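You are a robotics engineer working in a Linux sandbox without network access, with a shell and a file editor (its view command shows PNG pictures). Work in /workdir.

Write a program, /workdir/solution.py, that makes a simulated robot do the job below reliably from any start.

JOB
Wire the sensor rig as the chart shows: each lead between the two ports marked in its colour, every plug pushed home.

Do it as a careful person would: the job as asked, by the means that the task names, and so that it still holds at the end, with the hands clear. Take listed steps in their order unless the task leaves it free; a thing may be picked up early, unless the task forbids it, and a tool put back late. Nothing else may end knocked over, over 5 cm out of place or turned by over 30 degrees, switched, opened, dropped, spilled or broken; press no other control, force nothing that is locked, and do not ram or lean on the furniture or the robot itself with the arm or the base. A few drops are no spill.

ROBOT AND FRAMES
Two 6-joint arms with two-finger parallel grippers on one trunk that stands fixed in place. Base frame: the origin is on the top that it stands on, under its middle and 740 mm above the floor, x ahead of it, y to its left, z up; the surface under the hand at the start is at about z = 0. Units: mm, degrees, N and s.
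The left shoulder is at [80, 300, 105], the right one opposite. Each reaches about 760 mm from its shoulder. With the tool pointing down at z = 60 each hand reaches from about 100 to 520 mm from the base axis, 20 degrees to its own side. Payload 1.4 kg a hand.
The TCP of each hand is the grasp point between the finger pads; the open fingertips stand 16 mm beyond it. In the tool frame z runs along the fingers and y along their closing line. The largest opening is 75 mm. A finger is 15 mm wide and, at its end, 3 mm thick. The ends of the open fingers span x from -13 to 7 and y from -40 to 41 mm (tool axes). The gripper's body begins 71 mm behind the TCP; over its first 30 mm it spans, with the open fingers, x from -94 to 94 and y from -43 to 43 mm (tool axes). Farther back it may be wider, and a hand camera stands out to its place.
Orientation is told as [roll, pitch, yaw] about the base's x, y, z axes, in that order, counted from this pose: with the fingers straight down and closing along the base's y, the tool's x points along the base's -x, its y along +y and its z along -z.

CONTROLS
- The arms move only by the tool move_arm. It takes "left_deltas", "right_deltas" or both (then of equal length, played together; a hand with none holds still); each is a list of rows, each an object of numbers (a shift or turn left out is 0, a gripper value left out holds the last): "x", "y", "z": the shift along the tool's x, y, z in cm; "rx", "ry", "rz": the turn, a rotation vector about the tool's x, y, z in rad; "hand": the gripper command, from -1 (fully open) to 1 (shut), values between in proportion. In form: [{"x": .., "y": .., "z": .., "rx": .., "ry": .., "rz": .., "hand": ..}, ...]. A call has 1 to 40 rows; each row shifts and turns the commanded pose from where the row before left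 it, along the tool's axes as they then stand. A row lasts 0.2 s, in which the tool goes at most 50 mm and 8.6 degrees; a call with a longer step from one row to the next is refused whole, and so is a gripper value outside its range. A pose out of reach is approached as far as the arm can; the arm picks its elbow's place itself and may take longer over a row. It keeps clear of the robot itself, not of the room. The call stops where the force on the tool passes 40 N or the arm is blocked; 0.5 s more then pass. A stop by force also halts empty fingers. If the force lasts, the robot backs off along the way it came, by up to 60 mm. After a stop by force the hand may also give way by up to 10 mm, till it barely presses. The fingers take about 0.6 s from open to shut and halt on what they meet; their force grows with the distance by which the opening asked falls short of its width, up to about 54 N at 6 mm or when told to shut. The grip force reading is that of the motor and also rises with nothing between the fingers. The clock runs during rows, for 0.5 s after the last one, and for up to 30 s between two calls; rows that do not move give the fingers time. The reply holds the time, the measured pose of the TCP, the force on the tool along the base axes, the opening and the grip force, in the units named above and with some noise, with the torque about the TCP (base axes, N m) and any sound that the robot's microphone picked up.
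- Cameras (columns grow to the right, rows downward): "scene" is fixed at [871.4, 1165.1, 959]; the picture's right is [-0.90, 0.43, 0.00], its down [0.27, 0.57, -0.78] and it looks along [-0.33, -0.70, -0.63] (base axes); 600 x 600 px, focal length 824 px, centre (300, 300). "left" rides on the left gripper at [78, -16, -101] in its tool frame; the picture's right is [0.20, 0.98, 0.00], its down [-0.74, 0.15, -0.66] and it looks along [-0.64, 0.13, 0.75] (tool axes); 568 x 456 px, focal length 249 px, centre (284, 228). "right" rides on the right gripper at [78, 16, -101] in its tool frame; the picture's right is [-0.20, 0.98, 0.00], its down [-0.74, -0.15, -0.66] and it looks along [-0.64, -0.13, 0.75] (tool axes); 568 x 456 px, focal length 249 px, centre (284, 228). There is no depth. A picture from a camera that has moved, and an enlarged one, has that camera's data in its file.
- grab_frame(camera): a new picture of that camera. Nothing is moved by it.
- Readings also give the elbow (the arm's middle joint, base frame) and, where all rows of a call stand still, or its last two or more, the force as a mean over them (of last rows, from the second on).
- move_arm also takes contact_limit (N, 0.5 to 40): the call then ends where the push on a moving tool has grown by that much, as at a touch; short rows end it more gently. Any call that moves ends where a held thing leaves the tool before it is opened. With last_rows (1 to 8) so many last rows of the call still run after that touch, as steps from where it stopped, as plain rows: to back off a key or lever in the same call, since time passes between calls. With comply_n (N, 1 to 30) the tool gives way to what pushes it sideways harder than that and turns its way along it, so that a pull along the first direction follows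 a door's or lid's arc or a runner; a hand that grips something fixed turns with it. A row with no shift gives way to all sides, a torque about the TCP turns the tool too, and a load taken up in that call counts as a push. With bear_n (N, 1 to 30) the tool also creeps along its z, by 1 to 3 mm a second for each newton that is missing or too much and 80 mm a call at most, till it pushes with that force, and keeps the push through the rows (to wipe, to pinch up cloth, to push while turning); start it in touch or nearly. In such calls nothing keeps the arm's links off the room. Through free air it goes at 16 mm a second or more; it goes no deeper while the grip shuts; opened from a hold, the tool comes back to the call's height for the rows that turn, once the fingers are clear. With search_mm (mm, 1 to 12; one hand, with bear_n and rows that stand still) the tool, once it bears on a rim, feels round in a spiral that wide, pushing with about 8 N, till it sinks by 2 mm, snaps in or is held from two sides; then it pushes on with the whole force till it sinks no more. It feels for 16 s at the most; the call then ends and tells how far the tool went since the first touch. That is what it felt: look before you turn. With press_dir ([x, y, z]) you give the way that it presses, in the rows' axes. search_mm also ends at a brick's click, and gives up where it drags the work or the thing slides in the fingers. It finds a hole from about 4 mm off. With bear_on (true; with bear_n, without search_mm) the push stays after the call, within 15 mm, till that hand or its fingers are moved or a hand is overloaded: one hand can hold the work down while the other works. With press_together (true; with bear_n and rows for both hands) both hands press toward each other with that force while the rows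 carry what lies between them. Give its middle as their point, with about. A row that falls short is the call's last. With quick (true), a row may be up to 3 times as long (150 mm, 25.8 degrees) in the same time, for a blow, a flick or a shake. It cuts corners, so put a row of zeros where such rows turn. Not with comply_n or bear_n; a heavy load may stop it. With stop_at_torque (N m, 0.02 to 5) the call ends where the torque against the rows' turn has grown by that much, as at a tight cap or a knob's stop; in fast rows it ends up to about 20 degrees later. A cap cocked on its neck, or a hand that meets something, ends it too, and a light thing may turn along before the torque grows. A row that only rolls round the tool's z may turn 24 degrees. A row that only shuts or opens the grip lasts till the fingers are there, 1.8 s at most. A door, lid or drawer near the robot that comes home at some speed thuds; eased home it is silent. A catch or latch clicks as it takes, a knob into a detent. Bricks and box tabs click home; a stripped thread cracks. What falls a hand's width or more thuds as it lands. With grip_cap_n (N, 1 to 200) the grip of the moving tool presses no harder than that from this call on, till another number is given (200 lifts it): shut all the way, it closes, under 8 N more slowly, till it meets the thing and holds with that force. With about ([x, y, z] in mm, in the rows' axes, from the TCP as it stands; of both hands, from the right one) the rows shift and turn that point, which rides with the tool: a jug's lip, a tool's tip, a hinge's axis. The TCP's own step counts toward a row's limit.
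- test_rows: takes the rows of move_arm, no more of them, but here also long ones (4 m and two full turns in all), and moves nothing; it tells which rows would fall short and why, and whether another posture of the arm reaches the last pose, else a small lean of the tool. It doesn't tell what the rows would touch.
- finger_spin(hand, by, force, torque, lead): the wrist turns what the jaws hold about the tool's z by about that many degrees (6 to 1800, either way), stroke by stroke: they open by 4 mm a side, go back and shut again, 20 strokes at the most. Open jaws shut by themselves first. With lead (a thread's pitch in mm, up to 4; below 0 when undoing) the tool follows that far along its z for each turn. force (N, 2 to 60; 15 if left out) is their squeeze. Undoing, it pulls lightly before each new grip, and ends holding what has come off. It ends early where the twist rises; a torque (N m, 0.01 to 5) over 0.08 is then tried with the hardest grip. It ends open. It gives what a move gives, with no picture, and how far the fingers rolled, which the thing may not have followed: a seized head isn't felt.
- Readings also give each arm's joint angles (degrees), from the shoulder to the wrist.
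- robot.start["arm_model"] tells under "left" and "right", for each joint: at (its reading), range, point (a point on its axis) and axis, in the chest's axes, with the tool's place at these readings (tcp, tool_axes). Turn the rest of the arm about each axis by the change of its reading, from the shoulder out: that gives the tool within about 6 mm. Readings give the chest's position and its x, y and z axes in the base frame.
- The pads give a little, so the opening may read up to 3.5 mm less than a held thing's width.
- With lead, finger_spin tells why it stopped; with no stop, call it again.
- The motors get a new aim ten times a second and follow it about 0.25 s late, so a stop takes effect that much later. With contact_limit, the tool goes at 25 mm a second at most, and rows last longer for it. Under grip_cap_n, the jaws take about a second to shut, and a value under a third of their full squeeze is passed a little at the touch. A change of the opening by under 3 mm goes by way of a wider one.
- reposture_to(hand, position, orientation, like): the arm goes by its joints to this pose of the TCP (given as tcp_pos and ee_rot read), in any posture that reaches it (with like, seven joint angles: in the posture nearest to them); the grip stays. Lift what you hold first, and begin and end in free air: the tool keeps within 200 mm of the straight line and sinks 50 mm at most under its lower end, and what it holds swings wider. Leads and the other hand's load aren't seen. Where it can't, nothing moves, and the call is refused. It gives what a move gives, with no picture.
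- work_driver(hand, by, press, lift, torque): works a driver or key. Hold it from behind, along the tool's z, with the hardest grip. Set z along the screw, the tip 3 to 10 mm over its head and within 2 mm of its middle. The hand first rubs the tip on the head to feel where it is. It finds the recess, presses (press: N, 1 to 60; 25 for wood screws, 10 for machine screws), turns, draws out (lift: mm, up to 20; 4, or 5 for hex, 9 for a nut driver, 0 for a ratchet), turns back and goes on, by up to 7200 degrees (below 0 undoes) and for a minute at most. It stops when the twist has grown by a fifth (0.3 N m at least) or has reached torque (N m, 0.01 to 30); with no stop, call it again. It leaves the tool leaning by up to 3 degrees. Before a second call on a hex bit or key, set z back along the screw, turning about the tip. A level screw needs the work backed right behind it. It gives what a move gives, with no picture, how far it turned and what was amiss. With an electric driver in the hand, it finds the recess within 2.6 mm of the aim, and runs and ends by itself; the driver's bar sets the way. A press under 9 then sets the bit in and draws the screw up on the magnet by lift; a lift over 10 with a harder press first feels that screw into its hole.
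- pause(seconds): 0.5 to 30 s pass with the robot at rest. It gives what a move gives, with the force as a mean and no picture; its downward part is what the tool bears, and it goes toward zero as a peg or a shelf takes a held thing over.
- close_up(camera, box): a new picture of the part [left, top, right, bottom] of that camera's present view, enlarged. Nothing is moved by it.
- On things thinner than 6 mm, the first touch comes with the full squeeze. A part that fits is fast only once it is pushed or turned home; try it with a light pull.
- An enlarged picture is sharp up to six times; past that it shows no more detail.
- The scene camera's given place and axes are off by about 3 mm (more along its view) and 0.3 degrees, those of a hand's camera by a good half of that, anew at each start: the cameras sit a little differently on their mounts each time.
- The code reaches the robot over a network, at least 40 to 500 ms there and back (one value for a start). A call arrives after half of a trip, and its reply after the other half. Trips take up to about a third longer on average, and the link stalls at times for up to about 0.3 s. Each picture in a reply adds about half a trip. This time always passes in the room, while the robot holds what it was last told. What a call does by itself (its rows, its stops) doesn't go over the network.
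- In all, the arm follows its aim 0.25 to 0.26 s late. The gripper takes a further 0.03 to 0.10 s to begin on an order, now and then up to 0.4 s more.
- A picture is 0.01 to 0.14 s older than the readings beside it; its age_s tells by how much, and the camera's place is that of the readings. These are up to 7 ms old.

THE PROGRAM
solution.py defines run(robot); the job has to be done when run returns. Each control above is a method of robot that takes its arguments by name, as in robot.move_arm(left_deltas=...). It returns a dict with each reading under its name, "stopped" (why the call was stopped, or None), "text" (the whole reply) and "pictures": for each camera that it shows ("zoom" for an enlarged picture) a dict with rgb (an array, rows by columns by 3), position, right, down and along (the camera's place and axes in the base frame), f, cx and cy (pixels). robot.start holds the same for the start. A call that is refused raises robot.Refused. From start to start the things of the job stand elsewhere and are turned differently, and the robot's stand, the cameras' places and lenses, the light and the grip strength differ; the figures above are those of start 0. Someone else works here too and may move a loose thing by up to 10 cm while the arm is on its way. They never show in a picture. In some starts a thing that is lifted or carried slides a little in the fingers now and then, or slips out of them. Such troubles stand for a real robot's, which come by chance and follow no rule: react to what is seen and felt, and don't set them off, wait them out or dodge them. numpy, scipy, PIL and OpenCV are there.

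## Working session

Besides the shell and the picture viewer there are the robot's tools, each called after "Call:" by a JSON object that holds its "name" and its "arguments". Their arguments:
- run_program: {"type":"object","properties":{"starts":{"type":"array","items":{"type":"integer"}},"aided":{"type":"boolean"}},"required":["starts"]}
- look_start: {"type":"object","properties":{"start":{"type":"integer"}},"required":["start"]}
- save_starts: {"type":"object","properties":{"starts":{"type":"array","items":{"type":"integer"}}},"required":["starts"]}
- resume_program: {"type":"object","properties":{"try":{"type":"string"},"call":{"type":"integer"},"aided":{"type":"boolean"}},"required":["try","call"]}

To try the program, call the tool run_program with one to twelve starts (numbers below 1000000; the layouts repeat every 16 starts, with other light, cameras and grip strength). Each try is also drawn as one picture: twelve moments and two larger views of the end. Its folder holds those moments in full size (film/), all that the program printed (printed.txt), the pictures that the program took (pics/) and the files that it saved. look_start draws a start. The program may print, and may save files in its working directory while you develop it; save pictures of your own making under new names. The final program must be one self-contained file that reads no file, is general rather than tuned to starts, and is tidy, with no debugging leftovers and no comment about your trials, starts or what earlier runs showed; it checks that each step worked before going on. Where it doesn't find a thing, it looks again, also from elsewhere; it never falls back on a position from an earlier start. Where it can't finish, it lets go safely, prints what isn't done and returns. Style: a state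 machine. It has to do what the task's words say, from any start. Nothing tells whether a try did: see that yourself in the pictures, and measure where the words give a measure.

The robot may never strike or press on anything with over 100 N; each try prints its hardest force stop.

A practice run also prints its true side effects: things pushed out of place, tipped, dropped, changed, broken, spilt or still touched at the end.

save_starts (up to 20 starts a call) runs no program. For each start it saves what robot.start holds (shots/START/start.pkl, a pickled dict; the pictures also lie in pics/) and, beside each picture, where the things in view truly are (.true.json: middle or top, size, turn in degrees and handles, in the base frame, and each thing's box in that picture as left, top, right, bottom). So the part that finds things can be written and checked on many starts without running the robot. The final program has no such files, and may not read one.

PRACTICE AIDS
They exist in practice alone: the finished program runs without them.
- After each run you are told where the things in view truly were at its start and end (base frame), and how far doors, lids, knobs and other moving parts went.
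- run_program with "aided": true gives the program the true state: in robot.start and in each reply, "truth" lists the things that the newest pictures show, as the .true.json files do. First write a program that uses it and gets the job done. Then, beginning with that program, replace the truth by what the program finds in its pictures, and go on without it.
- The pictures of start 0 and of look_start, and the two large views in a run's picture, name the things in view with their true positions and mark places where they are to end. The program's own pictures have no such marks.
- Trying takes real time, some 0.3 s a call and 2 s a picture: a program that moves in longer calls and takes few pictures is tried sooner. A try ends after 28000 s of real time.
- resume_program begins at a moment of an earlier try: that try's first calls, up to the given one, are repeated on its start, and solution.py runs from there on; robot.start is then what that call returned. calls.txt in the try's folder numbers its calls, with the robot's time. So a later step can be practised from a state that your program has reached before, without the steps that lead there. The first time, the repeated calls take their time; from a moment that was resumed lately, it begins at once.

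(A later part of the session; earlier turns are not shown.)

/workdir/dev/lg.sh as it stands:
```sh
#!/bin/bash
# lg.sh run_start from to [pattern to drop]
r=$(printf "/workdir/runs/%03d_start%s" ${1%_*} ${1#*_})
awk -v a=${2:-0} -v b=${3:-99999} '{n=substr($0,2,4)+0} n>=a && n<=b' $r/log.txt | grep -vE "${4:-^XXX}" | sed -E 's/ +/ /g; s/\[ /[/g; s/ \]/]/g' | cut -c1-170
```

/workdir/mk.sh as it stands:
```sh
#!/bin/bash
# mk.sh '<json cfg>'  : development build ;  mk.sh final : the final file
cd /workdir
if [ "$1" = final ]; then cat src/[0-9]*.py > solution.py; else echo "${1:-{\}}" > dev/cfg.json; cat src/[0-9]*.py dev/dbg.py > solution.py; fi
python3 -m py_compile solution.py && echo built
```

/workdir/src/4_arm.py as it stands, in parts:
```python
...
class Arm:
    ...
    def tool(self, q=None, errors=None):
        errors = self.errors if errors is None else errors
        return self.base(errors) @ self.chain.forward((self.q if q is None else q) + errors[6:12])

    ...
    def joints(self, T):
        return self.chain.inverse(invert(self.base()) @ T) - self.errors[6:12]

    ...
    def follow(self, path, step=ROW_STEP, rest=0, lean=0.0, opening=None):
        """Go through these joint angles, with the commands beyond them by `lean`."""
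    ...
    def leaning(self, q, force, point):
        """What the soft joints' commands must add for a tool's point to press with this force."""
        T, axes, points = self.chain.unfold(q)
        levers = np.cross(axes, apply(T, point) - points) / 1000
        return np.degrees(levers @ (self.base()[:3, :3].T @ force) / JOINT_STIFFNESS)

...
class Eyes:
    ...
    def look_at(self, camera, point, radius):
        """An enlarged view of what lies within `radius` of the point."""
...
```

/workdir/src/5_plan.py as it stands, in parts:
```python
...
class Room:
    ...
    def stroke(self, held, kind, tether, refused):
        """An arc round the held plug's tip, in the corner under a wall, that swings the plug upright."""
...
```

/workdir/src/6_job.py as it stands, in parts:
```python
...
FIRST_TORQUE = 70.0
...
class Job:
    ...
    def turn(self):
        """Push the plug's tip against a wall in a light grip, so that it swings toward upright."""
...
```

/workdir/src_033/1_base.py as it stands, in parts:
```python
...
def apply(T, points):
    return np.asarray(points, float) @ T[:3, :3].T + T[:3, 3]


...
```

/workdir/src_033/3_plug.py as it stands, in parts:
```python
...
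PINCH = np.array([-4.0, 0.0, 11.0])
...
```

Call:
{"name": "run_program", "arguments": {"starts": [0,1,2,3,4,5,6,7], "aided": true}}

```text
start 0: the program ran to its end; ended at 449 s after 253 calls; force stops 0; side effects: red lead a is still touched; red lead is still touched; picture: runs/037_start0/film.png
truly, at the start (base frame, mm): blue lead middle [433.0, 585.0, 3.0]; blue plug middle [380.0, 481.0, 5.0], turned -18.0 degrees; blue plug middle [418.0, 469.0, 5.0], turned -18.0 degrees; yellow lead middle [617.0, 454.0, 3.0]; yellow plug middle [531.0, 371.0, 6.0], turned -37.0 degrees; yellow plug middle [563.0, 347.0, 6.0], turned -37.0 degrees; red lead middle [678.0, 392.0, 3.0]; red plug middle [584.0, 321.0, 6.0], turned -43.0 degrees; red plug middle [613.0, 294.0, 6.0], turned -43.0 degrees; green lead middle [10.0, 70.0, 3.0]; green plug middle [90.0, 171.0, 7.0], turned -47.0 degrees; green plug middle [117.0, 141.0, 7.0], turned -47.0 degrees; purple lead middle [98.0, -18.0, 3.0]; purple plug middle [206.0, 29.0, 5.0], turned -76.0 degrees; purple plug middle [215.0, -10.0, 5.0], turned -76.0 degrees; orange lead middle [145.0, -150.0, 3.0]
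truly, at the end (base frame, mm): blue lead middle [433.0, 585.0, 3.0]; blue plug middle [380.0, 481.0, 5.0], turned -18.0 degrees; blue plug middle [418.0, 469.0, 5.0], turned -18.0 degrees; yellow lead middle [615.0, 455.0, 3.0]; yellow plug middle [531.0, 371.0, 6.0], turned -37.0 degrees; yellow plug middle [560.0, 348.0, 6.0], turned -32.0 degrees; red lead middle [465.0, 292.0, 103.0]; red plug middle [455.0, 383.0, 53.0], turned 162.0 degrees; red plug middle [422.0, 179.0, 56.0], turned -55.0 degrees; green lead middle [10.0, 70.0, 3.0]; green plug middle [90.0, 171.0, 7.0], turned -47.0 degrees; green plug middle [117.0, 141.0, 7.0], turned -47.0 degrees; orange lead middle [145.0, -150.0, 3.0]; orange plug middle [233.0, -70.0, 6.0], turned -57.0 degrees; orange plug middle [255.0, -103.0, 6.0], turned -57.0 degrees; wiring chart middle [654.0, 73.0, 133.0], turned -152.0 degrees
plugs 1 setbacks {'red': 8} sim 449s real 762s cpu 39s

start 1: the program ran to its end; ended at 449 s after 296 calls; force stops 0; side effects: blue lead b is still touched; blue lead is still touched; picture: runs/037_start1/film.png
truly, at the start (base frame, mm): blue lead middle [522.0, 567.0, 3.0]; blue plug middle [433.0, 490.0, 5.0], turned -39.0 degrees; blue plug middle [464.0, 465.0, 5.0], turned -39.0 degrees; yellow lead middle [633.0, 482.0, 3.0]; yellow plug middle [554.0, 392.0, 6.0], turned -32.0 degrees; yellow plug middle [588.0, 371.0, 6.0], turned -32.0 degrees; red lead middle [680.0, 386.0, 3.0]; red plug middle [590.0, 310.0, 6.0], turned -40.0 degrees; red plug middle [620.0, 284.0, 6.0], turned -40.0 degrees; green lead middle [9.0, -6.0, 3.0]; green plug middle [93.0, 91.0, 7.0], turned -50.0 degrees; green plug middle [119.0, 60.0, 7.0], turned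 -50.0 degrees; purple lead middle [89.0, -43.0, 3.0]; purple plug middle [186.0, 32.0, 5.0], turned -57.0 degrees; purple plug middle [195.0, -8.0, 5.0], turned -55.0 degrees; orange lead middle [145.0, -126.0, 3.0]
truly, at the end (base frame, mm): blue lead middle [548.0, 459.0, 35.0]; blue plug middle [423.0, 485.0, 5.0], turned -95.0 degrees; blue plug middle [488.0, 400.0, 46.0], turned -45.0 degrees; yellow lead middle [632.0, 483.0, 3.0]; yellow plug middle [554.0, 392.0, 6.0], turned -32.0 degrees; yellow plug middle [583.0, 373.0, 6.0], turned -32.0 degrees; red lead middle [453.0, 236.0, 83.0]; red plug middle [355.0, 245.0, 55.0], turned -158.0 degrees; red plug middle [422.0, 179.0, 56.0], turned 143.0 degrees; green lead middle [9.0, -6.0, 3.0]; green plug middle [93.0, 91.0, 7.0], turned -50.0 degrees; green plug middle [119.0, 60.0, 7.0], turned -50.0 degrees; purple lead middle [89.0, -43.0, 3.0]; purple plug middle [186.0, 32.0, 5.0], turned -57.0 degrees; purple plug middle [195.0, -8.0, 5.0], turned -55.0 degrees; orange lead middle [145.0, -126.0, 3.0]
plugs 2 setbacks {'red': 9} sim 449s real 773s cpu 43s

start 2: the program ran to its end; ended at 436 s after 204 calls; force stops 0; side effects: none; picture: runs/037_start2/film.png
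truly, at the start (base frame, mm): blue lead middle [447.0, 497.0, 3.0]; blue plug middle [351.0, 429.0, 5.0], turned -45.0 degrees; blue plug middle [379.0, 401.0, 5.0], turned -45.0 degrees; yellow lead middle [610.0, 438.0, 3.0]; yellow plug middle [525.0, 354.0, 6.0], turned -36.0 degrees; yellow plug middle [557.0, 330.0, 6.0], turned -36.0 degrees; red lead middle [684.0, 408.0, 3.0]; red plug middle [610.0, 316.0, 6.0], turned -29.0 degrees; red plug middle [644.0, 296.0, 6.0], turned -29.0 degrees; green lead middle [11.0, 127.0, 3.0]; green plug middle [119.0, 195.0, 7.0], turned -67.0 degrees; green plug middle [135.0, 158.0, 7.0], turned -67.0 degrees; purple lead middle [111.0, -49.0, 3.0]; purple plug middle [197.0, 32.0, 5.0], turned -56.0 degrees; purple plug middle [219.0, -1.0, 5.0], turned -56.0 degrees; orange lead middle [190.0, -115.0, 3.0]
truly, at the end (base frame, mm): blue lead middle [455.0, 218.0, 122.0]; blue plug middle [387.0, 144.0, 56.0], turned -45.0 degrees; blue plug middle [432.0, 320.0, 56.0], turned -46.0 degrees; yellow lead middle [606.0, 441.0, 3.0]; yellow plug middle [525.0, 354.0, 6.0], turned -36.0 degrees; yellow plug middle [557.0, 331.0, 6.0], turned -33.0 degrees; red lead middle [434.0, 248.0, 68.0]; red plug middle [356.0, 245.0, 56.0], turned -36.0 degrees; red plug middle [421.0, 179.0, 56.0], turned 144.0 degrees; green lead middle [11.0, 127.0, 3.0]; green plug middle [119.0, 195.0, 7.0], turned -67.0 degrees; green plug middle [135.0, 158.0, 7.0], turned -67.0 degrees; purple lead middle [111.0, -49.0, 3.0]; purple plug middle [197.0, 32.0, 5.0], turned -56.0 degrees; purple plug middle [219.0, -1.0, 5.0], turned -56.0 degrees; orange lead middle [190.0, -115.0, 3.0]
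plugs 4 setbacks {'red': 2} sim 436s real 782s cpu 37s

start 3: the program ran to its end; ended at 406 s after 280 calls; force stops 0; side effects: none; picture: runs/037_start3/film.png
truly, at the start (base frame, mm): blue lead middle [506.0, 504.0, 3.0]; blue plug middle [397.0, 461.0, 5.0], turned -59.0 degrees; blue plug middle [417.0, 427.0, 5.0], turned -59.0 degrees; yellow lead middle [644.0, 488.0, 3.0]; yellow plug middle [564.0, 399.0, 6.0], turned -33.0 degrees; yellow plug middle [597.0, 378.0, 6.0], turned -33.0 degrees; red lead middle [700.0, 371.0, 3.0]; red plug middle [595.0, 317.0, 6.0], turned -53.0 degrees; red plug middle [619.0, 285.0, 6.0], turned -53.0 degrees; green plug middle [118.0, 101.0, 7.0], turned -43.0 degrees; purple lead middle [140.0, -52.0, 3.0]; purple plug middle [232.0, 21.0, 5.0], turned -62.0 degrees; purple plug middle [251.0, -15.0, 5.0], turned -62.0 degrees; orange lead middle [292.0, -188.0, 3.0]; orange plug middle [330.0, -74.0, 6.0], turned -28.0 degrees; orange plug middle [365.0, -92.0, 6.0], turned -28.0 degrees
truly, at the end (base frame, mm): blue lead middle [455.0, 217.0, 120.0]; blue plug middle [386.0, 144.0, 56.0], turned -46.0 degrees; blue plug middle [432.0, 321.0, 56.0], turned -45.0 degrees; yellow lead middle [637.0, 490.0, 3.0]; yellow plug middle [564.0, 399.0, 6.0], turned -32.0 degrees; yellow plug middle [572.0, 388.0, 6.0], turned -38.0 degrees; red lead middle [360.0, 192.0, 109.0]; red plug middle [356.0, 245.0, 56.0], turned -178.0 degrees; red plug middle [422.0, 178.0, 55.0], turned -55.0 degrees; green plug middle [118.0, 101.0, 7.0], turned -43.0 degrees; purple lead middle [140.0, -52.0, 3.0]; purple plug middle [232.0, 21.0, 5.0], turned -62.0 degrees; purple plug middle [251.0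, -15.0, 5.0], turned -62.0 degrees; orange lead middle [292.0, -188.0, 3.0]; orange plug middle [330.0, -74.0, 6.0], turned -28.0 degrees; wiring chart middle [632.0, 38.0, 133.0], turned -126.0 degrees
plugs 4 setbacks {'red': 6} sim 406s real 745s cpu 47s

start 4: the program ran to its end; ended at 449 s after 212 calls; force stops 0; side effects: blue lead a is still touched; picture: runs/037_start4/film.png
truly, at the start (base frame, mm): blue lead middle [643.0, 517.0, 4.0]; blue plug middle [534.0, 474.0, 5.0], turned -58.0 degrees; blue plug middle [551.0, 449.0, 5.0], turned -66.0 degrees; yellow lead middle [627.0, 467.0, 4.0]; yellow plug middle [543.0, 390.0, 6.0], turned 126.0 degrees; yellow plug middle [564.0, 365.0, 6.0], turned 149.0 degrees; red lead middle [697.0, 418.0, 3.0]; red plug middle [644.0, 312.0, 6.0], turned -15.0 degrees; red plug middle [683.0, 302.0, 6.0], turned -16.0 degrees; green lead middle [40.0, -16.0, 3.0]; green plug middle [127.0, 78.0, 7.0], turned -52.0 degrees; green plug middle [152.0, 46.0, 7.0], turned -52.0 degrees; purple lead middle [129.0, -79.0, 3.0]; purple plug middle [199.0, 16.0, 5.0], turned -46.0 degrees; purple plug middle [227.0, -13.0, 5.0], turned -46.0 degrees; orange lead middle [240.0, -155.0, 3.0]
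truly, at the end (base frame, mm): blue lead middle [542.0, 437.0, 39.0]; blue plug middle [458.0, 386.0, 60.0], turned -45.0 degrees; blue plug middle [436.0, 398.0, 5.0], turned -85.0 degrees; yellow lead middle [462.0, 299.0, 99.0]; yellow plug middle [455.0, 212.0, 53.0], turned -169.0 degrees; yellow plug middle [397.0, 287.0, 54.0], turned 129.0 degrees; red lead middle [697.0, 418.0, 3.0]; red plug middle [644.0, 312.0, 6.0], turned -16.0 degrees; red plug middle [683.0, 302.0, 6.0], turned -16.0 degrees; green lead middle [40.0, -16.0, 3.0]; green plug middle [127.0, 78.0, 7.0], turned -52.0 degrees; green plug middle [152.0, 46.0, 7.0], turned -52.0 degrees; purple lead middle [129.0, -79.0, 3.0]; purple plug middle [199.0, 16.0, 5.0], turned -46.0 degrees; purple plug middle [227.0, -13.0, 5.0], turned -46.0 degrees; orange lead middle [240.0, -155.0, 3.0]
plugs 2 setbacks {'yellow': 2} sim 449s real 957s cpu 38s

start 5: the program ran to its end; ended at 462 s after 270 calls; force stops 0; side effects: purple lead a is still touched; purple lead is still touched; picture: runs/037_start5/film.png
truly, at the start (base frame, mm): blue lead middle [518.0, 460.0, 3.0]; blue plug middle [416.0, 402.0, 5.0], turned -51.0 degrees; blue plug middle [442.0, 371.0, 5.0], turned -51.0 degrees; yellow lead middle [579.0, 368.0, 3.0]; yellow plug middle [473.0, 312.0, 6.0], turned -53.0 degrees; yellow plug middle [497.0, 280.0, 6.0], turned -53.0 degrees; red lead middle [634.0, 315.0, 3.0]; red plug middle [531.0, 257.0, 6.0], turned -51.0 degrees; green lead middle [-22.0, -8.0, 3.0]; green plug middle [33.0, 108.0, 7.0], turned -34.0 degrees; green plug middle [66.0, 85.0, 7.0], turned -34.0 degrees; purple lead middle [85.0, -138.0, 3.0]; purple plug middle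 [181.0, -70.0, 5.0], turned -64.0 degrees; purple plug middle [198.0, -106.0, 5.0], turned -64.0 degrees; orange lead middle [165.0, -280.0, 3.0]; orange plug middle [220.0, -173.0, 6.0], turned -37.0 degrees
truly, at the end (base frame, mm): blue lead middle [518.0, 460.0, 3.0]; blue plug middle [416.0, 402.0, 5.0], turned -51.0 degrees; blue plug middle [442.0, 371.0, 5.0], turned -51.0 degrees; yellow lead middle [579.0, 368.0, 3.0]; yellow plug middle [473.0, 312.0, 6.0], turned -53.0 degrees; yellow plug middle [497.0, 280.0, 6.0], turned -53.0 degrees; red lead middle [634.0, 315.0, 3.0]; red plug middle [531.0, 257.0, 6.0], turned -51.0 degrees; red plug middle [556.0, 226.0, 6.0], turned -51.0 degrees; green lead middle [249.0, 31.0, 78.0]; green plug middle [283.0, 40.0, 45.0], turned -16.0 degrees; green plug middle [250.0, 140.0, 45.0], turned -46.0 degrees; purple lead middle [162.0, 41.0, 67.0]; purple plug middle [114.0, 32.0, 55.0], turned 134.0 degrees; purple plug middle [208.0, 97.0, 56.0], turned -44.0 degrees; orange lead middle [165.0, -280.0, 3.0]
plugs 3 setbacks {'green': 1, 'purple': 8} sim 462s real 858s cpu 53s

start 6: the program ran to its end; ended at 440 s after 274 calls; force stops 0; side effects: purple lead b is still touched; purple lead is still touched; picture: runs/037_start6/film.png
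truly, at the start (base frame, mm): blue lead middle [395.0, 432.0, 3.0]; blue plug middle [290.0, 378.0, 5.0], turned -53.0 degrees; blue plug middle [314.0, 346.0, 5.0], turned -53.0 degrees; yellow lead middle [565.0, 406.0, 3.0]; yellow plug middle [470.0, 324.0, 6.0], turned -44.0 degrees; yellow plug middle [503.0, 310.0, 6.0], turned -46.0 degrees; red lead middle [624.0, 333.0, 4.0]; red plug middle [546.0, 247.0, 6.0], turned 135.0 degrees; red plug middle [575.0, 231.0, 6.0], turned 162.0 degrees; green lead middle [-40.0, 20.0, 3.0]; green plug middle [44.0, 117.0, 7.0], turned -50.0 degrees; green plug middle [70.0, 86.0, 7.0], turned -50.0 degrees; purple lead middle [104.0, -164.0, 4.0]; purple plug middle [166.0, -65.0, 5.0], turned -40.0 degrees; purple plug middle [196.0, -91.0, 5.0], turned -44.0 degrees; orange lead middle [117.0, -217.0, 3.0]
truly, at the end (base frame, mm): blue lead middle [395.0, 432.0, 3.0]; blue plug middle [290.0, 378.0, 5.0], turned -53.0 degrees; blue plug middle [314.0, 346.0, 5.0], turned -53.0 degrees; yellow lead middle [565.0, 406.0, 3.0]; yellow plug middle [470.0, 324.0, 6.0], turned -44.0 degrees; yellow plug middle [503.0, 310.0, 6.0], turned -46.0 degrees; red lead middle [624.0, 333.0, 4.0]; red plug middle [546.0, 247.0, 6.0], turned 135.0 degrees; red plug middle [575.0, 231.0, 6.0], turned 162.0 degrees; green lead middle [-40.0, 20.0, 3.0]; green plug middle [70.0, 86.0, 7.0], turned -50.0 degrees; purple lead middle [127.0, 82.0, 107.0]; purple plug middle [165.0, 1.0, 13.0], turned -67.0 degrees; purple plug middle [211.0, 103.0, 82.0], turned -46.0 degrees; orange lead middle [223.0, 53.0, 99.0]; orange plug middle [174.0, 63.0, 53.0], turned 56.0 degrees
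plugs 2 setbacks {'orange': 10} sim 440s real 798s cpu 66s

start 7: the program ran to its end; ended at 341 s after 197 calls; force stops 0; side effects: orange lead is still touched; picture: runs/037_start7/film.png
truly, at the start (base frame, mm): blue lead middle [491.0, 529.0, 3.0]; blue plug middle [398.0, 458.0, 5.0], turned -43.0 degrees; blue plug middle [427.0, 431.0, 5.0], turned -43.0 degrees; yellow lead middle [649.0, 465.0, 3.0]; yellow plug middle [558.0, 387.0, 6.0], turned -40.0 degrees; yellow plug middle [588.0, 362.0, 6.0], turned -40.0 degrees; red lead middle [713.0, 397.0, 3.0]; red plug middle [615.0, 331.0, 6.0], turned -46.0 degrees; red plug middle [642.0, 302.0, 6.0], turned -46.0 degrees; green lead middle [70.0, -28.0, 3.0]; green plug middle [129.0, 85.0, 7.0], turned -37.0 degrees; green plug middle [162.0, 62.0, 7.0], turned -37.0 degrees; purple lead middle [188.0, -102.0, 3.0]; purple plug middle [248.0, -1.0, 5.0], turned -41.0 degrees; purple plug middle [278.0, -28.0, 5.0], turned -41.0 degrees; orange lead middle [260.0, -204.0, 3.0]
truly, at the end (base frame, mm): blue lead middle [491.0, 529.0, 3.0]; blue plug middle [398.0, 458.0, 5.0], turned -43.0 degrees; blue plug middle [427.0, 431.0, 5.0], turned -43.0 degrees; yellow lead middle [649.0, 465.0, 3.0]; yellow plug middle [558.0, 387.0, 6.0], turned -40.0 degrees; yellow plug middle [588.0, 362.0, 6.0], turned -40.0 degrees; red lead middle [713.0, 397.0, 3.0]; red plug middle [615.0, 331.0, 6.0], turned -46.0 degrees; red plug middle [642.0, 302.0, 6.0], turned -46.0 degrees; green lead middle [281.0, 119.0, 73.0]; green plug middle [321.0, 211.0, 45.0], turned -5.0 degrees; green plug middle [354.0, 110.0, 45.0], turned -56.0 degrees; purple lead middle [187.0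, -102.0, 3.0]; purple plug middle [248.0, -1.0, 5.0], turned -41.0 degrees; purple plug middle [277.0, -27.0, 5.0], turned -44.0 degrees; orange lead middle [278.0, 92.0, 140.0]
plugs 4 setbacks {'orange': 1} sim 341s real 712s cpu 40s
```

```bash
cd /workdir; for s in 0 1 2 3 4 5 6 7; do echo "== $s"; dev/sm.sh 37_$s 20 99999 -t | cut -c1-1300; done
```

```text
== 0
L20:.97(-240,58,6;1) L21:.95(-241,98,6;1) @21PICK L23:.96(-243,98,6;2) @27LAY_DOWN ->(-222,-58;-33) @31PICK L33:.85(-220,-61,6;-28) H38:90>90c8,11[87.1/89] W(-153,-66;0,-34) H52:20>6c1,16[9.3/10] @52LINE_UP H54:6>6c1,16[0.3/1] @54TOUCH *snap* seek[2.4 0.6 -7.8] 
@64 120s SEARCH red 8 L66:.88(-225,73,6;146) @66PICK L68:.82(-226,73,6;148) @72LAY_DOWN ->(-248,-46;50) @76PICK L78:.88(-259,-59,6;-152) H83:75>75c8,13[87.5/89] W(-153,-66;0,-19) @95BACK_OFF @98LOST 
@99 184s SEARCH red 8 L102:.89(-213,-53,6;-117) @102PICK L104:.94(-214,-54,6;-116) H109:85>86c12,12[88.2/90] W(-153,-66;0,-30) @121BACK_OFF @124LOST 
@125 230s SEARCH red 8 L128:.94(-208,-48,6;-106) @128PICK L130:.94(-210,-50,6;-108) H135:85>84c9,11[87.6/90] W(-153,-66;0,-28) @146BACK_OFF @149LOST 
@150 272s SEARCH red 8 L153:.74(-188,-62,6;-98) @153PICK L155:.96(-188,-66,11;-102 e-18) H160:85>88c8,12[74.0/83] W(-153,-66;0,-32) @173BACK_OFF @176LOST 
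@177 319s SEARCH red 8 L180:.88(-182,-61,6;-93) @180PICK L182:.78(-181,-61,6;-95) H187:90>87c9,10[84.8/86] W(-153,-66;0,-31) @198BACK_OFF @201LOST 
@202 362s SEARCH red 8 L205:.85(-192,-63,6;-102) @205PICK L207:.76(-191,-63,6;-105) H212:91>90c10,13[86.0/86] W(-153,-66;0,-34) @225BACK_OFF @228LOST 
@229 407s SEARCH red 8 L232:.84(-194,-88,6;-103) @232PICK L234:.65(-204,-98,6;-67) H239:84>86c9,13[90.1/89] W(-153,-78;0,-29) H253:20>22c1,21[25.6/26] @253LINE_UP
== 1
L20:.97(-237,71,6;5) L21:.96(-240,111,6;5) @21PICK L23:.92(-243,111,6;5) @27LAY_DOWN ->(-220,-80;-31) @31PICK L33:.95(-223,-85,5;-17) H38:91>90c9,12[88.9/91] W(-153,-78;0,-34) H51:20>4c2,16[4.7/6] @51LINE_UP H53:4>4c2,16[1.5/2] @53TOUCH *snap* seek[3.6 1.5 -8.] 
@61 108s SEARCH red 8 L63:.96(-201,94,6;-172) @63PICK L65:.77(-204,95,6;-172) H70:84>85c-0,17[85.3/91] W(-153,-66;0,-29) @88BACK_OFF @91LOST 
@92 155s SEARCH red 8 !SHORT left hand out of reach, approached as far as the arm can row 1 (row 1: joint 4 at its end (1 is at the s! @93BACK_OFF 
@96 160s SEARCH red 8 L99:.88(-211,-76,6;-94) @99PICK L101:.97(-212,-78,5;-94) H106:85>85c9,12[88.3/91] W(-153,-78;0,-29) @116BACK_OFF @119LOST 
@120 197s SEARCH red 8 L123:.87(-213,-75,6;-87) @123PICK L125:.91(-215,-77,6;-87) H130:85>84c10,11[87.2/89] W(-153,-78;0,-28) @142BACK_OFF @145LOST 
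@146 234s SEARCH red 8 L149:.87(-181,-77,7;-69) @149PICK L151:.95(-180,-77,6;-66) H156:91>93c8,12[91.6/97] W(-153,-78;0,-37) @168BACK_OFF @171LOST 
@172 269s SEARCH red 8 L175:.89(-181,-66,6;-65) @175PICK L177:.90(-180,-65,7;-62) H182:94>94c7,11[87.8/91] W(-153,-78;0,-38) @194BACK_OFF @197LOST 
@198 307s SEARCH red 8 L201:.85(-179,-70,6;-60) @201PICK L203:.91(-178,-71,7;-58) H208:85>85c6,13[88.7/92] W(-153,-78;0,-29) @219BACK_OFF @222LOST 
@223 342s SEARCH red 8 L226:.85(-192,-86,6;-61) @226PICK L228:.77(-193,-88,6;-61) H233:85>83c7,15[86.9/88] W(-153,-78;0,-27) !SHORT left hand out of reach, approached as far as the arm can row 7 (row 7: joint 4 at its end (1 is at the s! @247BACK_OFF H251:20>22c-2,18[15.7/19] @251LINE_UP H253:22>24c-3,19[1.5/3] @253TOUCH *snap* seek[2.2 -0.1 -9.3] 
@260 399s SEARCH blue 3 L262:.96(-252,-167,5;6) L263:.96(-256,-127,5;6) @263PICK L265:.94(-257,-126,5;5) H270:95>96c10,14[91.8/91] W(-153,-78;-10,-40) H285:20>29c-6,22[29.0/28] W(-175,-74;0,-5) H296:20>12c-8,21[11.1/13] @296LINE_UP
== 2
L20:.94(-253,81,6;16) L21:.93(-264,119,6;17) @21PICK L23:.80(-267,122,6;16) @27LAY_DOWN ->(-271,-87;-149) @31PICK L33:.91(-250,-91,5;-28) L35:.95(-250,-91,5;-28) H40:95>95c9,12[88.7/91] W(-153,-78;0,-39) H53:20>10c0,19[13.3/14] @53LINE_UP H55:10>11c0,19[0.4/2] @55TOUCH *snap* seek[2.6 0.3 -7.8] 
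@62 131s SEARCH red 8 L64:.58(-300,98,6;161) @64PICK L66:.85(-302,99,5;162) @70LAY_DOWN ->(-190,-162;60) @74PICK L76:.84(-190,-185,13;-111 e-25) H81:80>81c9,16[66.7/70] W(-153,-78;0,-25) H95:20>20c0,21[22.6/24] @95LINE_UP H97:20>20c0,22[0.3/2] @97TOUCH seek[0.5 3. -0.3] press[-1.3 -1.2 2.3] @104LINE_UP H106:20>23c2,20[3.5/6] @106TOUCH *snap* seek[0.5 -0.2 -9.5] 
@116 255s SEARCH blue 3 L118:.88(-150,-182,5;-1) L119:.90(-150,-142,5;0) @119PICK L121:.91(-148,-144,5;-0) H126:85>87c6,16[92.2/91] W(-153,-78;0,-25) H143:20>25c-7,26[28.2/26] @143LINE_UP H145:25>24c-7,26[0.2/1] @145TOUCH seek[-2.5 4.1 -5.4] press[-4.3 0.1 -2.1] @150LINE_UP H152:24>25c-7,26[0.8/1] @152TOUCH *snap* seek[-2.6 -0.8 -10.7] 
@161 344s SEARCH blue 3 L163:.95(-144,-169,5;-49) @163PICK L165:.94(-143,-171,5;-50) H170:85>87c6,16[91.6/91] W(-153,-66;20,-25) H185:20>23c-7,26[31.1/29] @185LINE_UP H187:23>23c-7,26[0.3/1] @187TOUCH seek[-1.1 3.4 -4.5] press[-4.9 -0.3 -1.2] @193LINE_UP H195:23>23c-7,26[0.9/1] @195TOUCH *snap* seek[-1.7 0.1 -10.3] 

== 3
L20:.60(54,-94,14;-141) L21:.96(-229,101,6;-10) L22:.94(-236,61,6;-11) @22PICK L24:.94(-241,110,6;-8) @28LAY_DOWN ->(-222,-39;-35) @32PICK L34:.77(-222,-37,6;-33) H39:95>90c10,7[83.7/83] W(-153,-66;0,-34) H51:20>5c4,14[6.5/7] @51LINE_UP H53:5>5c4,14[0.2/1] @53TOUCH *snap* seek[2.1 0.6 -8.] 
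@60 101s SEARCH red 8 L62:.96(-270,52,6;159) @62PICK L64:.89(-281,61,6;160) @68LAY_DOWN ->(-248,-47;50) @72PICK L74:.88(-260,-56,5;-153) H79:80>79c5,12[88.2/89] W(-153,-66;0,-23) @90BACK_OFF @93LOST 
@94 151s SEARCH red 8 L97:.93(-222,-35,6;-137) @97PICK L99:.94(-225,-36,5;-138) H104:86>86c10,12[88.5/90] W(-153,-66;0,-30) @115BACK_OFF @118LOST 
@119 186s SEARCH red 8 L122:.87(-198,-53,5;-103) @122PICK L124:.89(-199,-54,5;-102) H129:85>83c9,10[86.6/86] W(-153,-66;0,-27) @140BACK_OFF @143LOST 
@144 220s SEARCH red 8 L147:.83(-199,-52,6;-112) @147PICK L149:.93(-201,-54,9;-116 e-15) H154:85>89c8,15[78.8/84] W(-153,-66;0,-33) @165BACK_OFF @168LOST 
@169 255s SEARCH red 8 L172:.92(-197,-35,6;-139) @172PICK L174:.96(-189,-42,11;-92 e-20) L176:.78(-194,-38,5;-80) H181:90>87c6,11[85.4/82] W(-153,-66;0,-31) H195:20>24c-4,19[27.2/29] @195LINE_UP H197:24>24c-5,20[2.2/4] @197TOUCH *snap* seek[3.8 0.3 -8.1] 
@207 309s SEARCH blue 3 L209:.97(-201,-183,5;-15) L210:.97(-191,-144,5;-15) @210PICK L212:.84(-193,-134,5;-14) H217:85>88c6,15[92.4/91] W(-153,-78;0,-26) H232:20>25c-7,26[28.3/27] @232LINE_UP H234:25>25c-7,26[0.7/1] @234TOUCH *snap* seek[-1.6 -0.2 -10.3] 
@242 355s SEARCH blue 3 L244:.97(-186,-175,5;-75) @244PICK L246:.94(-190,-167,5;-74) H251:85>85c5,15[90.3/91] W(-153,-78;20,-23) H268:20>26c-8,25[33.1/31] @268LINE_UP H270:26>25c-8,24[0.1/1] @270TOUCH *snap* seek[-2.3 0.2 -9.2] 

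== 4
L20:.96(-261,-19,6;-8) L21:.30(-343,-10,10;177 e8) L22:.93(-259,14,6;14) L23:.32(-301,-17,6;172) @23PICK L25:.87(-257,16,6;14) H30:95>95c12,11[89.2/91] W(-153,-66;0,-39) H43:20>13c5,17[16.0/17] @43LINE_UP H45:13>14c5,18[0.4/2] @45TOUCH seek[-1.9 0.6 -1.7] press[-0.7 0.2 0.6] @52LINE_UP H54:14>14c4,19[0.6/1] @54TOUCH seek[0. 5. -1.9] press[0.4 1.6 0.5] @63LINE_UP H65:14>15c4,19[0.9/1] @65TOUCH seek[-0.7 1.3 0.5] press[0.5 0.8 2.2] @74LINE_UP H76:15>14c6,17[0.9/1] @76TOUCH seek[0.6 3.1 -1.4] press[-0.1 -0.7 0.7] @86LINE_UP H88:14>15c5,19[1.2/2] @88TOUCH seek[-0.7 1.7 0.9] press[0.4 1.4 2.6] @98LINE_UP @98LAY_DOWN ->(-52,-139;-0) @102PICK L104:.75(-50,-149,6;31) H109:85>82c13,6[86.2/74] W(-153,-78;0,-26) H122:20>3c6,11[5.6/7] @122LINE_UP H124:3>3c5,12[0.0/1] @124TOUCH *snap* seek[2.9 1. -14.2] 
@134 302s SEARCH yellow 1 L138:.66(-201,52,9;86 e-14) @138PICK L140:.92(-202,60,7;71) H144:85>86c9,10[88.7/90] W(-153,-78;-10,-30) H158:20>16c0,17[19.2/20] @158LINE_UP H160:16>16c1,16[0.3/2] @160TOUCH seek[0.4 2.5 -2.] press[-0.6 -0.8 0.8] @169LINE_UP H171:16>18c-0,19[1.2/2] @171TOUCH *snap* seek[2.3 1.1 -14.2] 
@181 398s SEARCH blue 3 L183:.96(-235,-82,5;-62) L184:.88(-289,-100,14;-71 e-14 r40) @184PICK L186:.95(-293,-98,5;-67) H191:95>98c-3,14[91.8/91] W(-153,-78;0,-36) H212:20>45c-11,14[53.6/50]
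== 5
L20:.97(202,-139,7;-169) L21:.96(210,-178,7;-169) @21PICK L23:.89(203,-138,8;-169) @27LAY_DOWN ->(235,-20;-1) @31PICK L33:.79(221,-20,8;178) H38:85>83c12,7[86.5/82] W(153,-66;-170,-27) H51:20>3c8,11[11.6/12] @51LINE_UP H53:3>3c8,11[0.4/1] @53TOUCH *snap* seek[-4.3 0.8 -26.5] 
@63 123s SEARCH green 4 L67:.21(49,-30,15;15) L68:.17(117,30,47;67) L69:.20(132,40,47;50) L70:.20(130,37,47;51) L73:.95(192,-150,8;-71) @73PICK L75:.96(192,-149,8;-72) H80:89>90c8,7[89.5/90] W(153,-66;180,-34) H91:20>5c-1,15[14.2/14] @91LINE_UP H93:5>5c-1,14[0.5/1] @93TOUCH *snap* seek[-2. 2.1 -29.9] 
@103 187s SEARCH purple 0 L109:.97(234,88,5;160) L110:.98(221,50,5;160) @110PICK L112:.97(234,89,5;161) H117:85>88c8,13[91.0/91] W(153,-66;180,-32) H131:20>10c-4,21[18.5/22] @131LINE_UP H133:10>13c-6,22[3.6/4] @133TOUCH *snap* seek[0.2 2.2 -9.4] 
@143 249s SEARCH purple 0 L147:.88(193,31,9;74 r89) @147PICK L149:.64(191,32,9;74 r89) @153LAY_DOWN ->(328,-12;144) @157PICK !SHORT left hand out of reach, approached as far as the arm can row 17 (row 17: the arm would meet the robot's ! @158BACK_OFF 
@161 281s SEARCH purple 0 L164:.93(334,-14,9;22 r89) @164PICK L166:.75(331,-16,8;23 r79) H171:q0.52 81>81c-11,15[86.7/88] W(153,-66;180,-19) !SHORT left hand out of reach, approached as far as the arm can row 9 (row 9: the arm would meet the robot's bo! @172BACK_OFF H176:81>77c-12,17[82.5/88] W(153,-66;180,-15) H196:20>44c-18,13[51.8/60] W(175,-10;180,-5) H208:20>48c-17,11[56.3/60] W(175,-10;180,-5) H219:20>43c-19,10[51.1/50] W(175,-10;180,-5) H230:q0.33 20>7c11,19[15.6/54] @230LOST @230LAY_DOWN ->(-137,-176;-132) @234PICK L236:.00(-158,-195,5;0) 
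@236 398s SEARCH purple 0 L240:.81(185,-82,5;69) @240PICK L242:.75(182,-80,4;64) @246LAY_DOWN ->(287,27;152) @250PICK L252:.75(288,16,9;-26 e11 r-10) H257:85>84c6,13[101.0/98] W(153,-66;180,-28) H270:20>26c-10,24[34.9/33]
== 6
L20:.96(261,157,6;166) L21:.96(254,123,6;163) L22:.22(448,96,6;-46) @22PICK L24:.97(260,159,7;166) H29:85>85c4,11 W(149,72;180,-29) H43:20>9c-1,12 @43LINE_UP H45:9>9c-1,12 @45TOUCH *snap* seek[-3.1 1.1 -7.7] 
@54 95s SEARCH orange 11 L58:.21(216,97,6;148) L59:.86(207,169,6;88) @59PICK L61:.94(209,168,7;86) @65LAY_DOWN ->(328,-11;144) @69PICK !SHORT left hand out of reach, approached as far as the arm can row 17 (row 17: the arm would meet the robot's ! @70BACK_OFF 
@73 125s SEARCH orange 11 L76:.87(340,-17,7;-1) @76PICK L78:.97(341,-17,7;-1) H83:84>84c-1,14[86.9/89] W(153,-66;180,-28) !SHORT left hand out of reach, approached as far as the arm can row 10 (row 10: the arm would meet the robot's ! @84BACK_OFF H88:84>83c-0,14[87.8/91] W(153,-66;180,-27) @95BACK_OFF @98LOST 
@99 164s SEARCH orange 11 L102:.62(244,-100,17;-77 e37) @102PICK L104:.84(233,-85,7;-51) L106:.87(235,-85,7;-53) H111:76>77c13,14[89.8/90] W(153,-66;180,-21) @122BACK_OFF @125LOST 
@126 203s SEARCH orange 11 L129:.32(227,-40,5;-112) L130:.26(197,-58,5;-27) L131:.14(165,65,14;-3) L132:.23(127,42,14;106) L134:.48(166,58,20;46 e-32) L135:.31(142,33,14;93) L136:.37(165,59,14;36) L139:.29(190,-10,6;-95) L140:.28(165,-40,14;-38) L141:.19(160,124,6;-69) L142:.09(126,34,14;95) L145:.19(165,57,14;46) L146:.41(274,-14,8;-69 e-9) L147:.14(234,58,5;-46) L148:.35(274,-11,6;-74) L151:.27(297,49,7;-88) L152:.14(286,121,6;106) L153:.08(292,96,6;89) L154:.23(237,206,5;135) L157:.86(169,59,21;46 e-38) @157PICK L159:.28(152,45,13;-50) 
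@159 235s SEARCH orange 11 L162:.63(166,59,19;44 e-25) @162PICK L164:.58(167,60,17;38 e-25) L166:.48(164,60,14;26) L168:.48(182,42,5;150) 
@174 265s SEARCH orange 11 L177:.56(167,59,20;47 e-32) @177PICK L179:.19(152,55,14;-51) 
@179 274s SEARCH orange 11 L182:.58(170,62,19;46 e-31) @182PICK L184:.54(166,58,14;37) L186:.53(169,61,21;57 e-36) L188:.33(164,60,14;26) 
@188 296s SEARCH orange 11 L191:.94(169,60,22;50 e-41) @191PICK L193:.90(169,58,22;50 e-42) @197LAY_DOWN ->(269,6;152) @201PICK L203:.92(276,2,8;-21 e-11) H208:86>87c12,8[79.6/82] W(153,-66;180,-31) H221:20>13c0,12[22.9/26] @221LINE_UP H223:13>13c0,12[0.9/5] @223TOUCH *snap* seek[-1.9 1.3 -9.6] 
@233 370s SEARCH purple 0 L239:.97(225,74,5;174) L240:.91(229,35,5;-175) @240PICK L242:.97(223,76,6;174) H247:85>86c6,12[89.3/90] W(149,72;180,-24) H264:20>21c-10,23[29.8/29] @264LINE_UP H266:21>23c-10,24[1.9/1] @266TOUCH seek[2.6 3.8 -4.8] press[2.6 2.4 -2.9] @272LINE_UP H274:23>23c-11,25[0.4/2] @274TOUCH
== 7
L20:.96(252,-55,7;-172) L21:.96(258,-95,7;-172) @21PICK L23:.96(252,-55,8;-172) H28:85>85c10,11[87.7/90] W(153,-66;180,-29) H39:20>1c5,14[10.3/11] @39LINE_UP H41:1>1c6,13[0.5/1] @41TOUCH seek[-4.9 -1.3 -14.] *snap* press[-7.9 -0.7 -24.2] 
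@52 93s SEARCH green 9 L56:.26(114,76,47;177) L61:.14(146,69,47;-8) L62:.18(71,80,47;2) L63:.19(64,74,47;-6) L64:.16(92,70,47;-8) L67:.86(178,-136,8;-89) @67PICK L69:.97(175,-134,8;-90) H74:90>90c10,12[87.7/90] W(153,-66;180,-34) H86:20>0c2,17[9.0/9] @86LINE_UP H88:0>-0c3,16[0.8/1] @88TOUCH *snap* seek[-4.1 -2. -27.7] 
@98 162s SEARCH orange 5 L100:.97(243,185,6;-163) L101:.97(255,147,6;-163) @101PICK L103:.86(242,188,7;-163) H108:86>85c11,13 W(153,-66;180,-29) H120:20>5c2,14 @120LINE_UP H122:5>5c2,14 @122TOUCH seek[0.7 2.1 -1.7] press[-0.4 1.4 1.1] @131LINE_UP H133:5>6c-0,18 @133TOUCH *snap* seek[-1. -0. -14.2] 
@141 236s SEARCH orange 11 L143:.23(218,193,14;98 e-24) L144:.34(212,58,6;169) L147:.36(199,105,6;-12) L148:.89(219,175,6;81) @148PICK L150:.75(220,178,7;79) @154LAY_DOWN ->(346,7;153) @158PICK L160:.76(356,6,7;9) H165:84>84c7,12 W(153,-66;180,-28) H177:20>8c-0,14 @177LINE_UP H179:8>8c0,14 @179TOUCH seek[0.8 1.8 -1.7] press[-0.4 2. 0.5] @188LINE_UP H190:8>10c-3,18 @190TOUCH *snap* seek[-1.7 -1. -14.2] 
```

```bash
cd /workdir; dev/lg.sh 37_0 83 99; dev/lg.sh 37_0 38 52; grep -h drift runs/037_start*/log.txt | awk '{print}' | sed -E 's/.*drift//' | head -12; sed -n 90,97p runs/037_start0/calls.txt | cut -c1-300
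```

```text
[83 154.1] drift [0.9 -1.5 -0.4]
[83 154.1] held v83 q 1.00 phi 75>74.7 c [8. 1.1 13.3] tip [32.1 1.1 19.8] o 10.00 (0.6s) T dz 1.7 dxy [-1. -2.] tilt 87.5/89
[83 154.1] STATE turn red 8
[83 154.1] stroke ((-153, -66, 0), 3, 37, '[-187.6 -64.9 44.3] az 0 el -19 roll 0') (0.3s)
[84 160.5] move [-252.5 -64.9 73.6] az -0 el -19 roll 0 err [1.2 0.4 -5.7] 0.9deg o 10.00 tip [-227. -66.1 39.1]
[85 162.3] move [-187.6 -64.9 44.3] az -0 el -19 roll 0 err [-0.2 -0.9 -4.8] 0.7deg o 10.00 tip [-163.5 -67.3 10.7]
[86 163.4] move [-187.6 -64.9 44.3] az -0 el -19 roll 0 err [1.8 -1.2 -4.] 1.0deg o 10.00 tip [-161.4 -67.7 11.6]
[87 164.5] move [-187.6 -64.9 44.3] az -0 el -19 roll 0 err [-0.2 0.2 -0.3] 0.8deg o 10.00 tip [-163.4 -66.2 15.2]
[88 168.0] grip 0.00 1.00 -> 10.90
[89 169.9] move [-172.9 -64.9 44.6] az -0 el -19 roll 0 err [-1.2 -0.5 2.5] 0.8deg LEAN o 10.90 tip [-149.7 -67. 18.2]
[90 171.8] move [-166.2 -64.9 48.] az -0 el -19 roll 0 err [-4.7 -0.6 1.1] 0.9deg LEAN o 10.90 tip [-147.2 -66.5 19.7]
[91 173.7] move [-166.2 -64.9 48.] az -0 el -19 roll 0 err [-2.3 0.4 2.1] 1.0deg LEAN o 10.90 tip [-144.9 -65.5 20.6]
[92 175.5] move [-162.5 -64.9 48.2] az -0 el -11 roll 0 err [-3. 1.1 2.3] 1.2deg LEAN o 11.00 tip [-138.3 -64.8 24.3]
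[93 177.3] move [-159.2 -64.9 46.9] az -0 el -4 roll 0 err [-5.5 2.1 1.6] 1.4deg LEAN o 11.00 tip [-134.2 -63.6 26.1]
[94 178.3] move [-159.2 -64.9 46.9] az -0 el -4 roll 0 err [-3. 1.7 0.5] 0.9deg LEAN o 11.10 tip [-131.6 -64.2 25.3]
[95 179.7] STOPPED row 1: the held thing left the tool
[95 179.7] STATE back_off red 8
[96 181.1] move [-162.2 -63.4 88.7] az 0 el 1 roll -0 err [4.1 -2.5 -3.7] 1.6deg o 0.00 tip [-125.1 -67.1 66.6]
[97 182.2] move [-167.5 -59.9 118.] az 0 el 0 roll -1 err [3.7 -1.3 2.5] 0.7deg o 0.00 tip [-131.4 -62. 101.2]
[98 183.3] grip 0.00 60.00 -> 0.00
[98 183.3] STATE lost red 8
[99 184.5] grip 30.00 60.00 -> 30.20
[99 184.5] STATE search red 8
[38 75.9] drift [-0.3 -0.1 0.]
[38 75.9] held v38 q 1.00 phi 90>89.8 c [7.9 1.2 11.] tip [32.9 1.2 11.1] o 10.30 (0.5s) T dz -0.4 dxy [1. -3.] tilt 87.1/89
[38 75.9] STATE turn red 2
[38 75.9] stroke ((-153, -66, 0), 3, 37, '[-184.7 -64.8 42.7] az 0 el -34 roll 0') (0.3s)
[39 79.6] move [-249.7 -64.9 71.9] az -0 el -34 roll 0 err [0.1 -1.2 -3.8] 0.6deg o 10.30 tip [-228.2 -67.5 40.8]
[40 81.4] move [-184.7 -64.9 42.7] az -0 el -34 roll 0 err [1. -1.3 -3.5] 0.6deg o 10.30 tip [-162.3 -67.6 11.9]
[41 82.5] move [-184.7 -64.9 42.7] az -0 el -34 roll 0 err [1.1 -1.1 -3.4] 0.7deg o 10.30 tip [-162.1 -67.5 12.]
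[42 83.5] move [-184.7 -64.9 42.7] az -0 el -34 roll 0 err [-0.8 0.4 0.2] 0.5deg o 10.30 tip [-164.2 -65.8 15.5]
[43 85.3] grip 0.00 1.00 -> 11.10
[44 87.1] move [-170. -64.9 42.9] az -0 el -34 roll 0 err [-2.5 0.5 1.8] 0.3deg LEAN o 11.10 tip [-151.3 -65.7 17.2]
[45 88.9] move [-163.3 -64.9 46.3] az -0 el -34 roll 0 err [-3.5 0.7 2.8] 0.8deg LEAN o 11.10 tip [-145.9 -65.1 21.3]
[46 89.9] move [-163.3 -64.9 46.3] az -0 el -34 roll 0 err [-2.4 0.6 2.9] 0.8deg LEAN o 11.10 tip [-144.8 -65.3 21.4]
[47 91.7] move [-160.1 -64.9 47.4] az -0 el -21 roll 0 err [0.3 1.8 1.7] 0.3deg LEAN o 11.10 tip [-133.1 -64.3 26.9]
[48 93.0] move [-157.6 -64.9 46.7] az -0 el -8 roll 0 err [-2.6 1.1 1.1] 0.7deg LEAN o 11.40 tip [-129.3 -64.9 32.]
[49 94.8] move [-156.2 -64.9 45.3] az -0 el 3 roll 0 err [-1.1 1.4 2.2] 0.9deg LEAN o 11.00 tip [-124. -64.5 37.8]
[50 96.3] grip 0.00 60.00 -> 10.20
[51 98.6] move [-191.2 -64.9 75.3] az -0 el 3 roll 0 err [-0.5 1.8 4.4] 0.3deg o 10.20 tip [-182.2 -63. 42.6]
[52 98.6] drift [-0.3 -0.1 0.3]
[52 98.6] held v52 q 1.00 phi 20>6.2 c [1.1 1. 15.6] tip [3.8 1. 40.4] o 10.20 (0.7s) T dz 1.5 dxy [2. -2.] tilt 9.3/10
[52 98.6] STATE line_up red 2
 [-0.3 -0.1  0. ]
 [-0.3 -0.1  0.3]
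 [-1.2 -0.3 -0.7]
 [ 0.9 -1.5 -0.4]
 [ 1.  -0.8  0.2]
 [ 0.9 -0.8 -0.1]
 [ 0.7 -0.7  0.4]
 [ 0.7 -0.5  0.4]
 [ 0.8 -0.6  0.5]
 [ 1.1  0.1 -0.1]
 [-0.5 -0.3 -0.2]
 [-0.9 -0.2 -0.1]
90 171.8 s move_arm
91 173.7 s move_arm
92 175.5 s move_arm
93 177.3 s move_arm
94 178.3 s move_arm
95 179.7 s move_arm
96 181.1 s move_arm
97 182.2 s move_arm
```

```bash
cd /workdir; cat dev/x2.py; cat dev/vw.py
```

```text
def shot(tag):
    v = job.eyes.look_at('left', PORTS[job.port], 14); im = v.rgb.copy(); T = arm.tool() @ job.held
    cv2.circle(im, tuple(v.project(PORTS[job.port]).astype(int)), 2, (0, 255, 0), -1)
    cv2.circle(im, tuple(v.project(job.tip()).astype(int)), 2, (255, 0, 255), -1)
    im = np.clip(255 * (im / 255.) ** 0.6, 0, 255).astype(np.uint8)
    cv2.putText(im, f'{tag} {job.tip() - PORTS[job.port]}', (4, 24), 0, 0.8, (255, 255, 0), 2); shots.append(im)
shots = []
G = globals(); G['shots'] = shots
job.see_held((18, 6, 5, 1), 16)
tip = tip_of(job.kind); axes = job.room.seating(job.held, job.kind, job.port)[:3, :3]
def to(off, **k): arm.line(placed(axes, apply(job.held, tip), PORTS[job.port] + off), 6.0, **k)
to(np.array([0, 0, 7.])); arm.settle(1.0); shot('over')
to(np.array([0, 0, 3.])); arm.settle(0.8); shot('low')
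to(np.array([0, 0, -5.]), rest=1); shot('peck')
to(np.array([0, 0, -12.]), rest=1); shot('hard')
to(np.array([0, 0, 3.])); arm.settle(0.8); shot('low')
arm.seek(24., 5.); shot('seek')
arm.press(1.0); shot('press')
to(np.array([0, 0, 3.])); arm.settle(0.8); shot('low')
cv2.imwrite('/workdir/v/a.png', cv2.resize(np.vstack([np.hstack(shots[:4]), np.hstack(shots[4:8])]), None, fx=0.7, fy=0.7, interpolation=cv2.INTER_AREA)[..., ::-1])
"""helpers: load the program's source and saved views"""
import glob, pickle, os, sys, cv2, numpy as np
np.set_printoptions(precision=2, suppress=True, linewidth=200)
exec(''.join(open(f).read() for f in sorted(glob.glob('/workdir/src/[0-9]*.py'))))
def rd(run):
    if os.path.isdir(run): return run
    a, b = run.split('_'); return f'/workdir/runs/{int(a):03d}_start{b}'
def load(run, n):
    d = pickle.load(open(f'{rd(run)}/v/{n:04d}.pkl', 'rb'))
    v = View(cv2.imdecode(d['png'], 1), d['pose'], d['focal'], d['centre']); v.d = d; v.n = n
    return v
def numbers(run): return sorted(int(os.path.basename(f)[:4]) for f in glob.glob(rd(run) + '/v/*.pkl'))
def sheet(ims, cols, out='/workdir/v/a.png', labels=None, h=None):
    if h: ims = [cv2.resize(i, None, fx=h / i.shape[0], fy=h / i.shape[0], interpolation=cv2.INTER_AREA) for i in ims]
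    H = max(i.shape[0] for i in ims); W = max(i.shape[1] for i in ims); rows = (len(ims) + cols - 1) // cols
    M = np.zeros((rows * H, cols * W, 3), np.uint8)
    for k, i in enumerate(ims):
        i = np.ascontiguousarray(i if i.ndim == 3 else cv2.cvtColor(i, cv2.COLOR_GRAY2RGB))
        if labels: cv2.putText(i, str(labels[k]), (4, 14), 0, 0.5, (0, 0, 0), 3); cv2.putText(i, str(labels[k]), (4, 14), 0, 0.5, (255, 255, 0), 1)
        M[k // cols * H:k // cols * H + i.shape[0], k % cols * W:k % cols * W + i.shape[1]] = i
    cv2.imwrite(out, M[..., ::-1])
def draw(im, v, pose, kind, col=(255, 255, 255)):
    for part in PARTS[kind]:
        hull = cv2.convexHull((v.project(apply(pose, part)) * 16).astype(np.int32)); cv2.polylines(im, [hull], True, col, 1, cv2.LINE_AA, 4)
    t = v.project(apply(pose, [[15, 0, 0], tip_of(kind)])) * 16; cv2.line(im, tuple(t[0].astype(int)), tuple(t[1].astype(int)), col, 1, cv2.LINE_AA, 4)
if __name__ == '__main__':
    # vw.py cols height run:n,n,n run:n-m ...
    cols, h = int(sys.argv[1]), int(sys.argv[2]); ims, labels = [], []
    for a in sys.argv[3:]:
        run, ns = a.split(':'); al = numbers(run)
        for part in ns.split(','):
            sel = [n for n in al if int(part.split('-')[0]) <= n <= int(part.split('-')[-1])]
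            for n in sel:
                v = load(run, n); im = v.rgb.copy(); ims.append(im); labels.append(f'{run}:{n}')
    sheet(ims, cols, labels=labels, h=h)
```

```bash
cd /workdir; cat > dev/x4.py <<'EOF'
shots, shots2 = [], []
def shot(tag):
    q = arm.q
    v = job.eyes.look_at('left', apply(arm.tool(), (2, 0, 16)), 42); im = np.clip(255 * (v.rgb / 255.) ** 0.6, 0, 255).astype(np.uint8)
    cv2.putText(im, f'{tag} o{arm.opening}', (4, 24), 0, 0.9, (255, 255, 0), 2); shots.append(cv2.resize(im, (300, 240), interpolation=cv2.INTER_AREA))
    v = job.eyes.look_at('scene', apply(arm.tool(), (0, 0, 16)), 60); im = np.clip(255 * (v.rgb / 255.) ** 0.6, 0, 255).astype(np.uint8)
    shots2.append(cv2.resize(im, (300, 300), interpolation=cv2.INTER_AREA))
    arm.q = q
G = globals(); G['shot'] = shot
def push_over(stroke):
    path = arm.joints(stroke.poses); shot('light')
    lean = arm.leaning(path[1], FIRST_TORQUE / np.linalg.norm(stroke.tip - PINCH) * stroke.push, stroke.tip)
    for k, (pose, q, tries) in enumerate(zip(stroke.poses[1:], path[1:], (3, 3, 2, 2, 3))):
        for _ in range(tries):
            arm.follow([q], 6.0, lean=lean)
            lean = lean + 0.8 * (q - arm.q)
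            if (pose - arm.tool())[:3, 3] @ stroke.push < 3.0:
                break
        shot(k + 1)
job.push_over = push_over
try: job.turn()
except Blocked: print('blocked')
shot('end')
cv2.imwrite('/workdir/v/a.png', np.vstack([np.hstack(shots), np.hstack(shots2)])[..., ::-1])
EOF
./mk.sh '{"resume":["runs/037_start0",83],"exp":"x4.py"}'
```

```text
built
```

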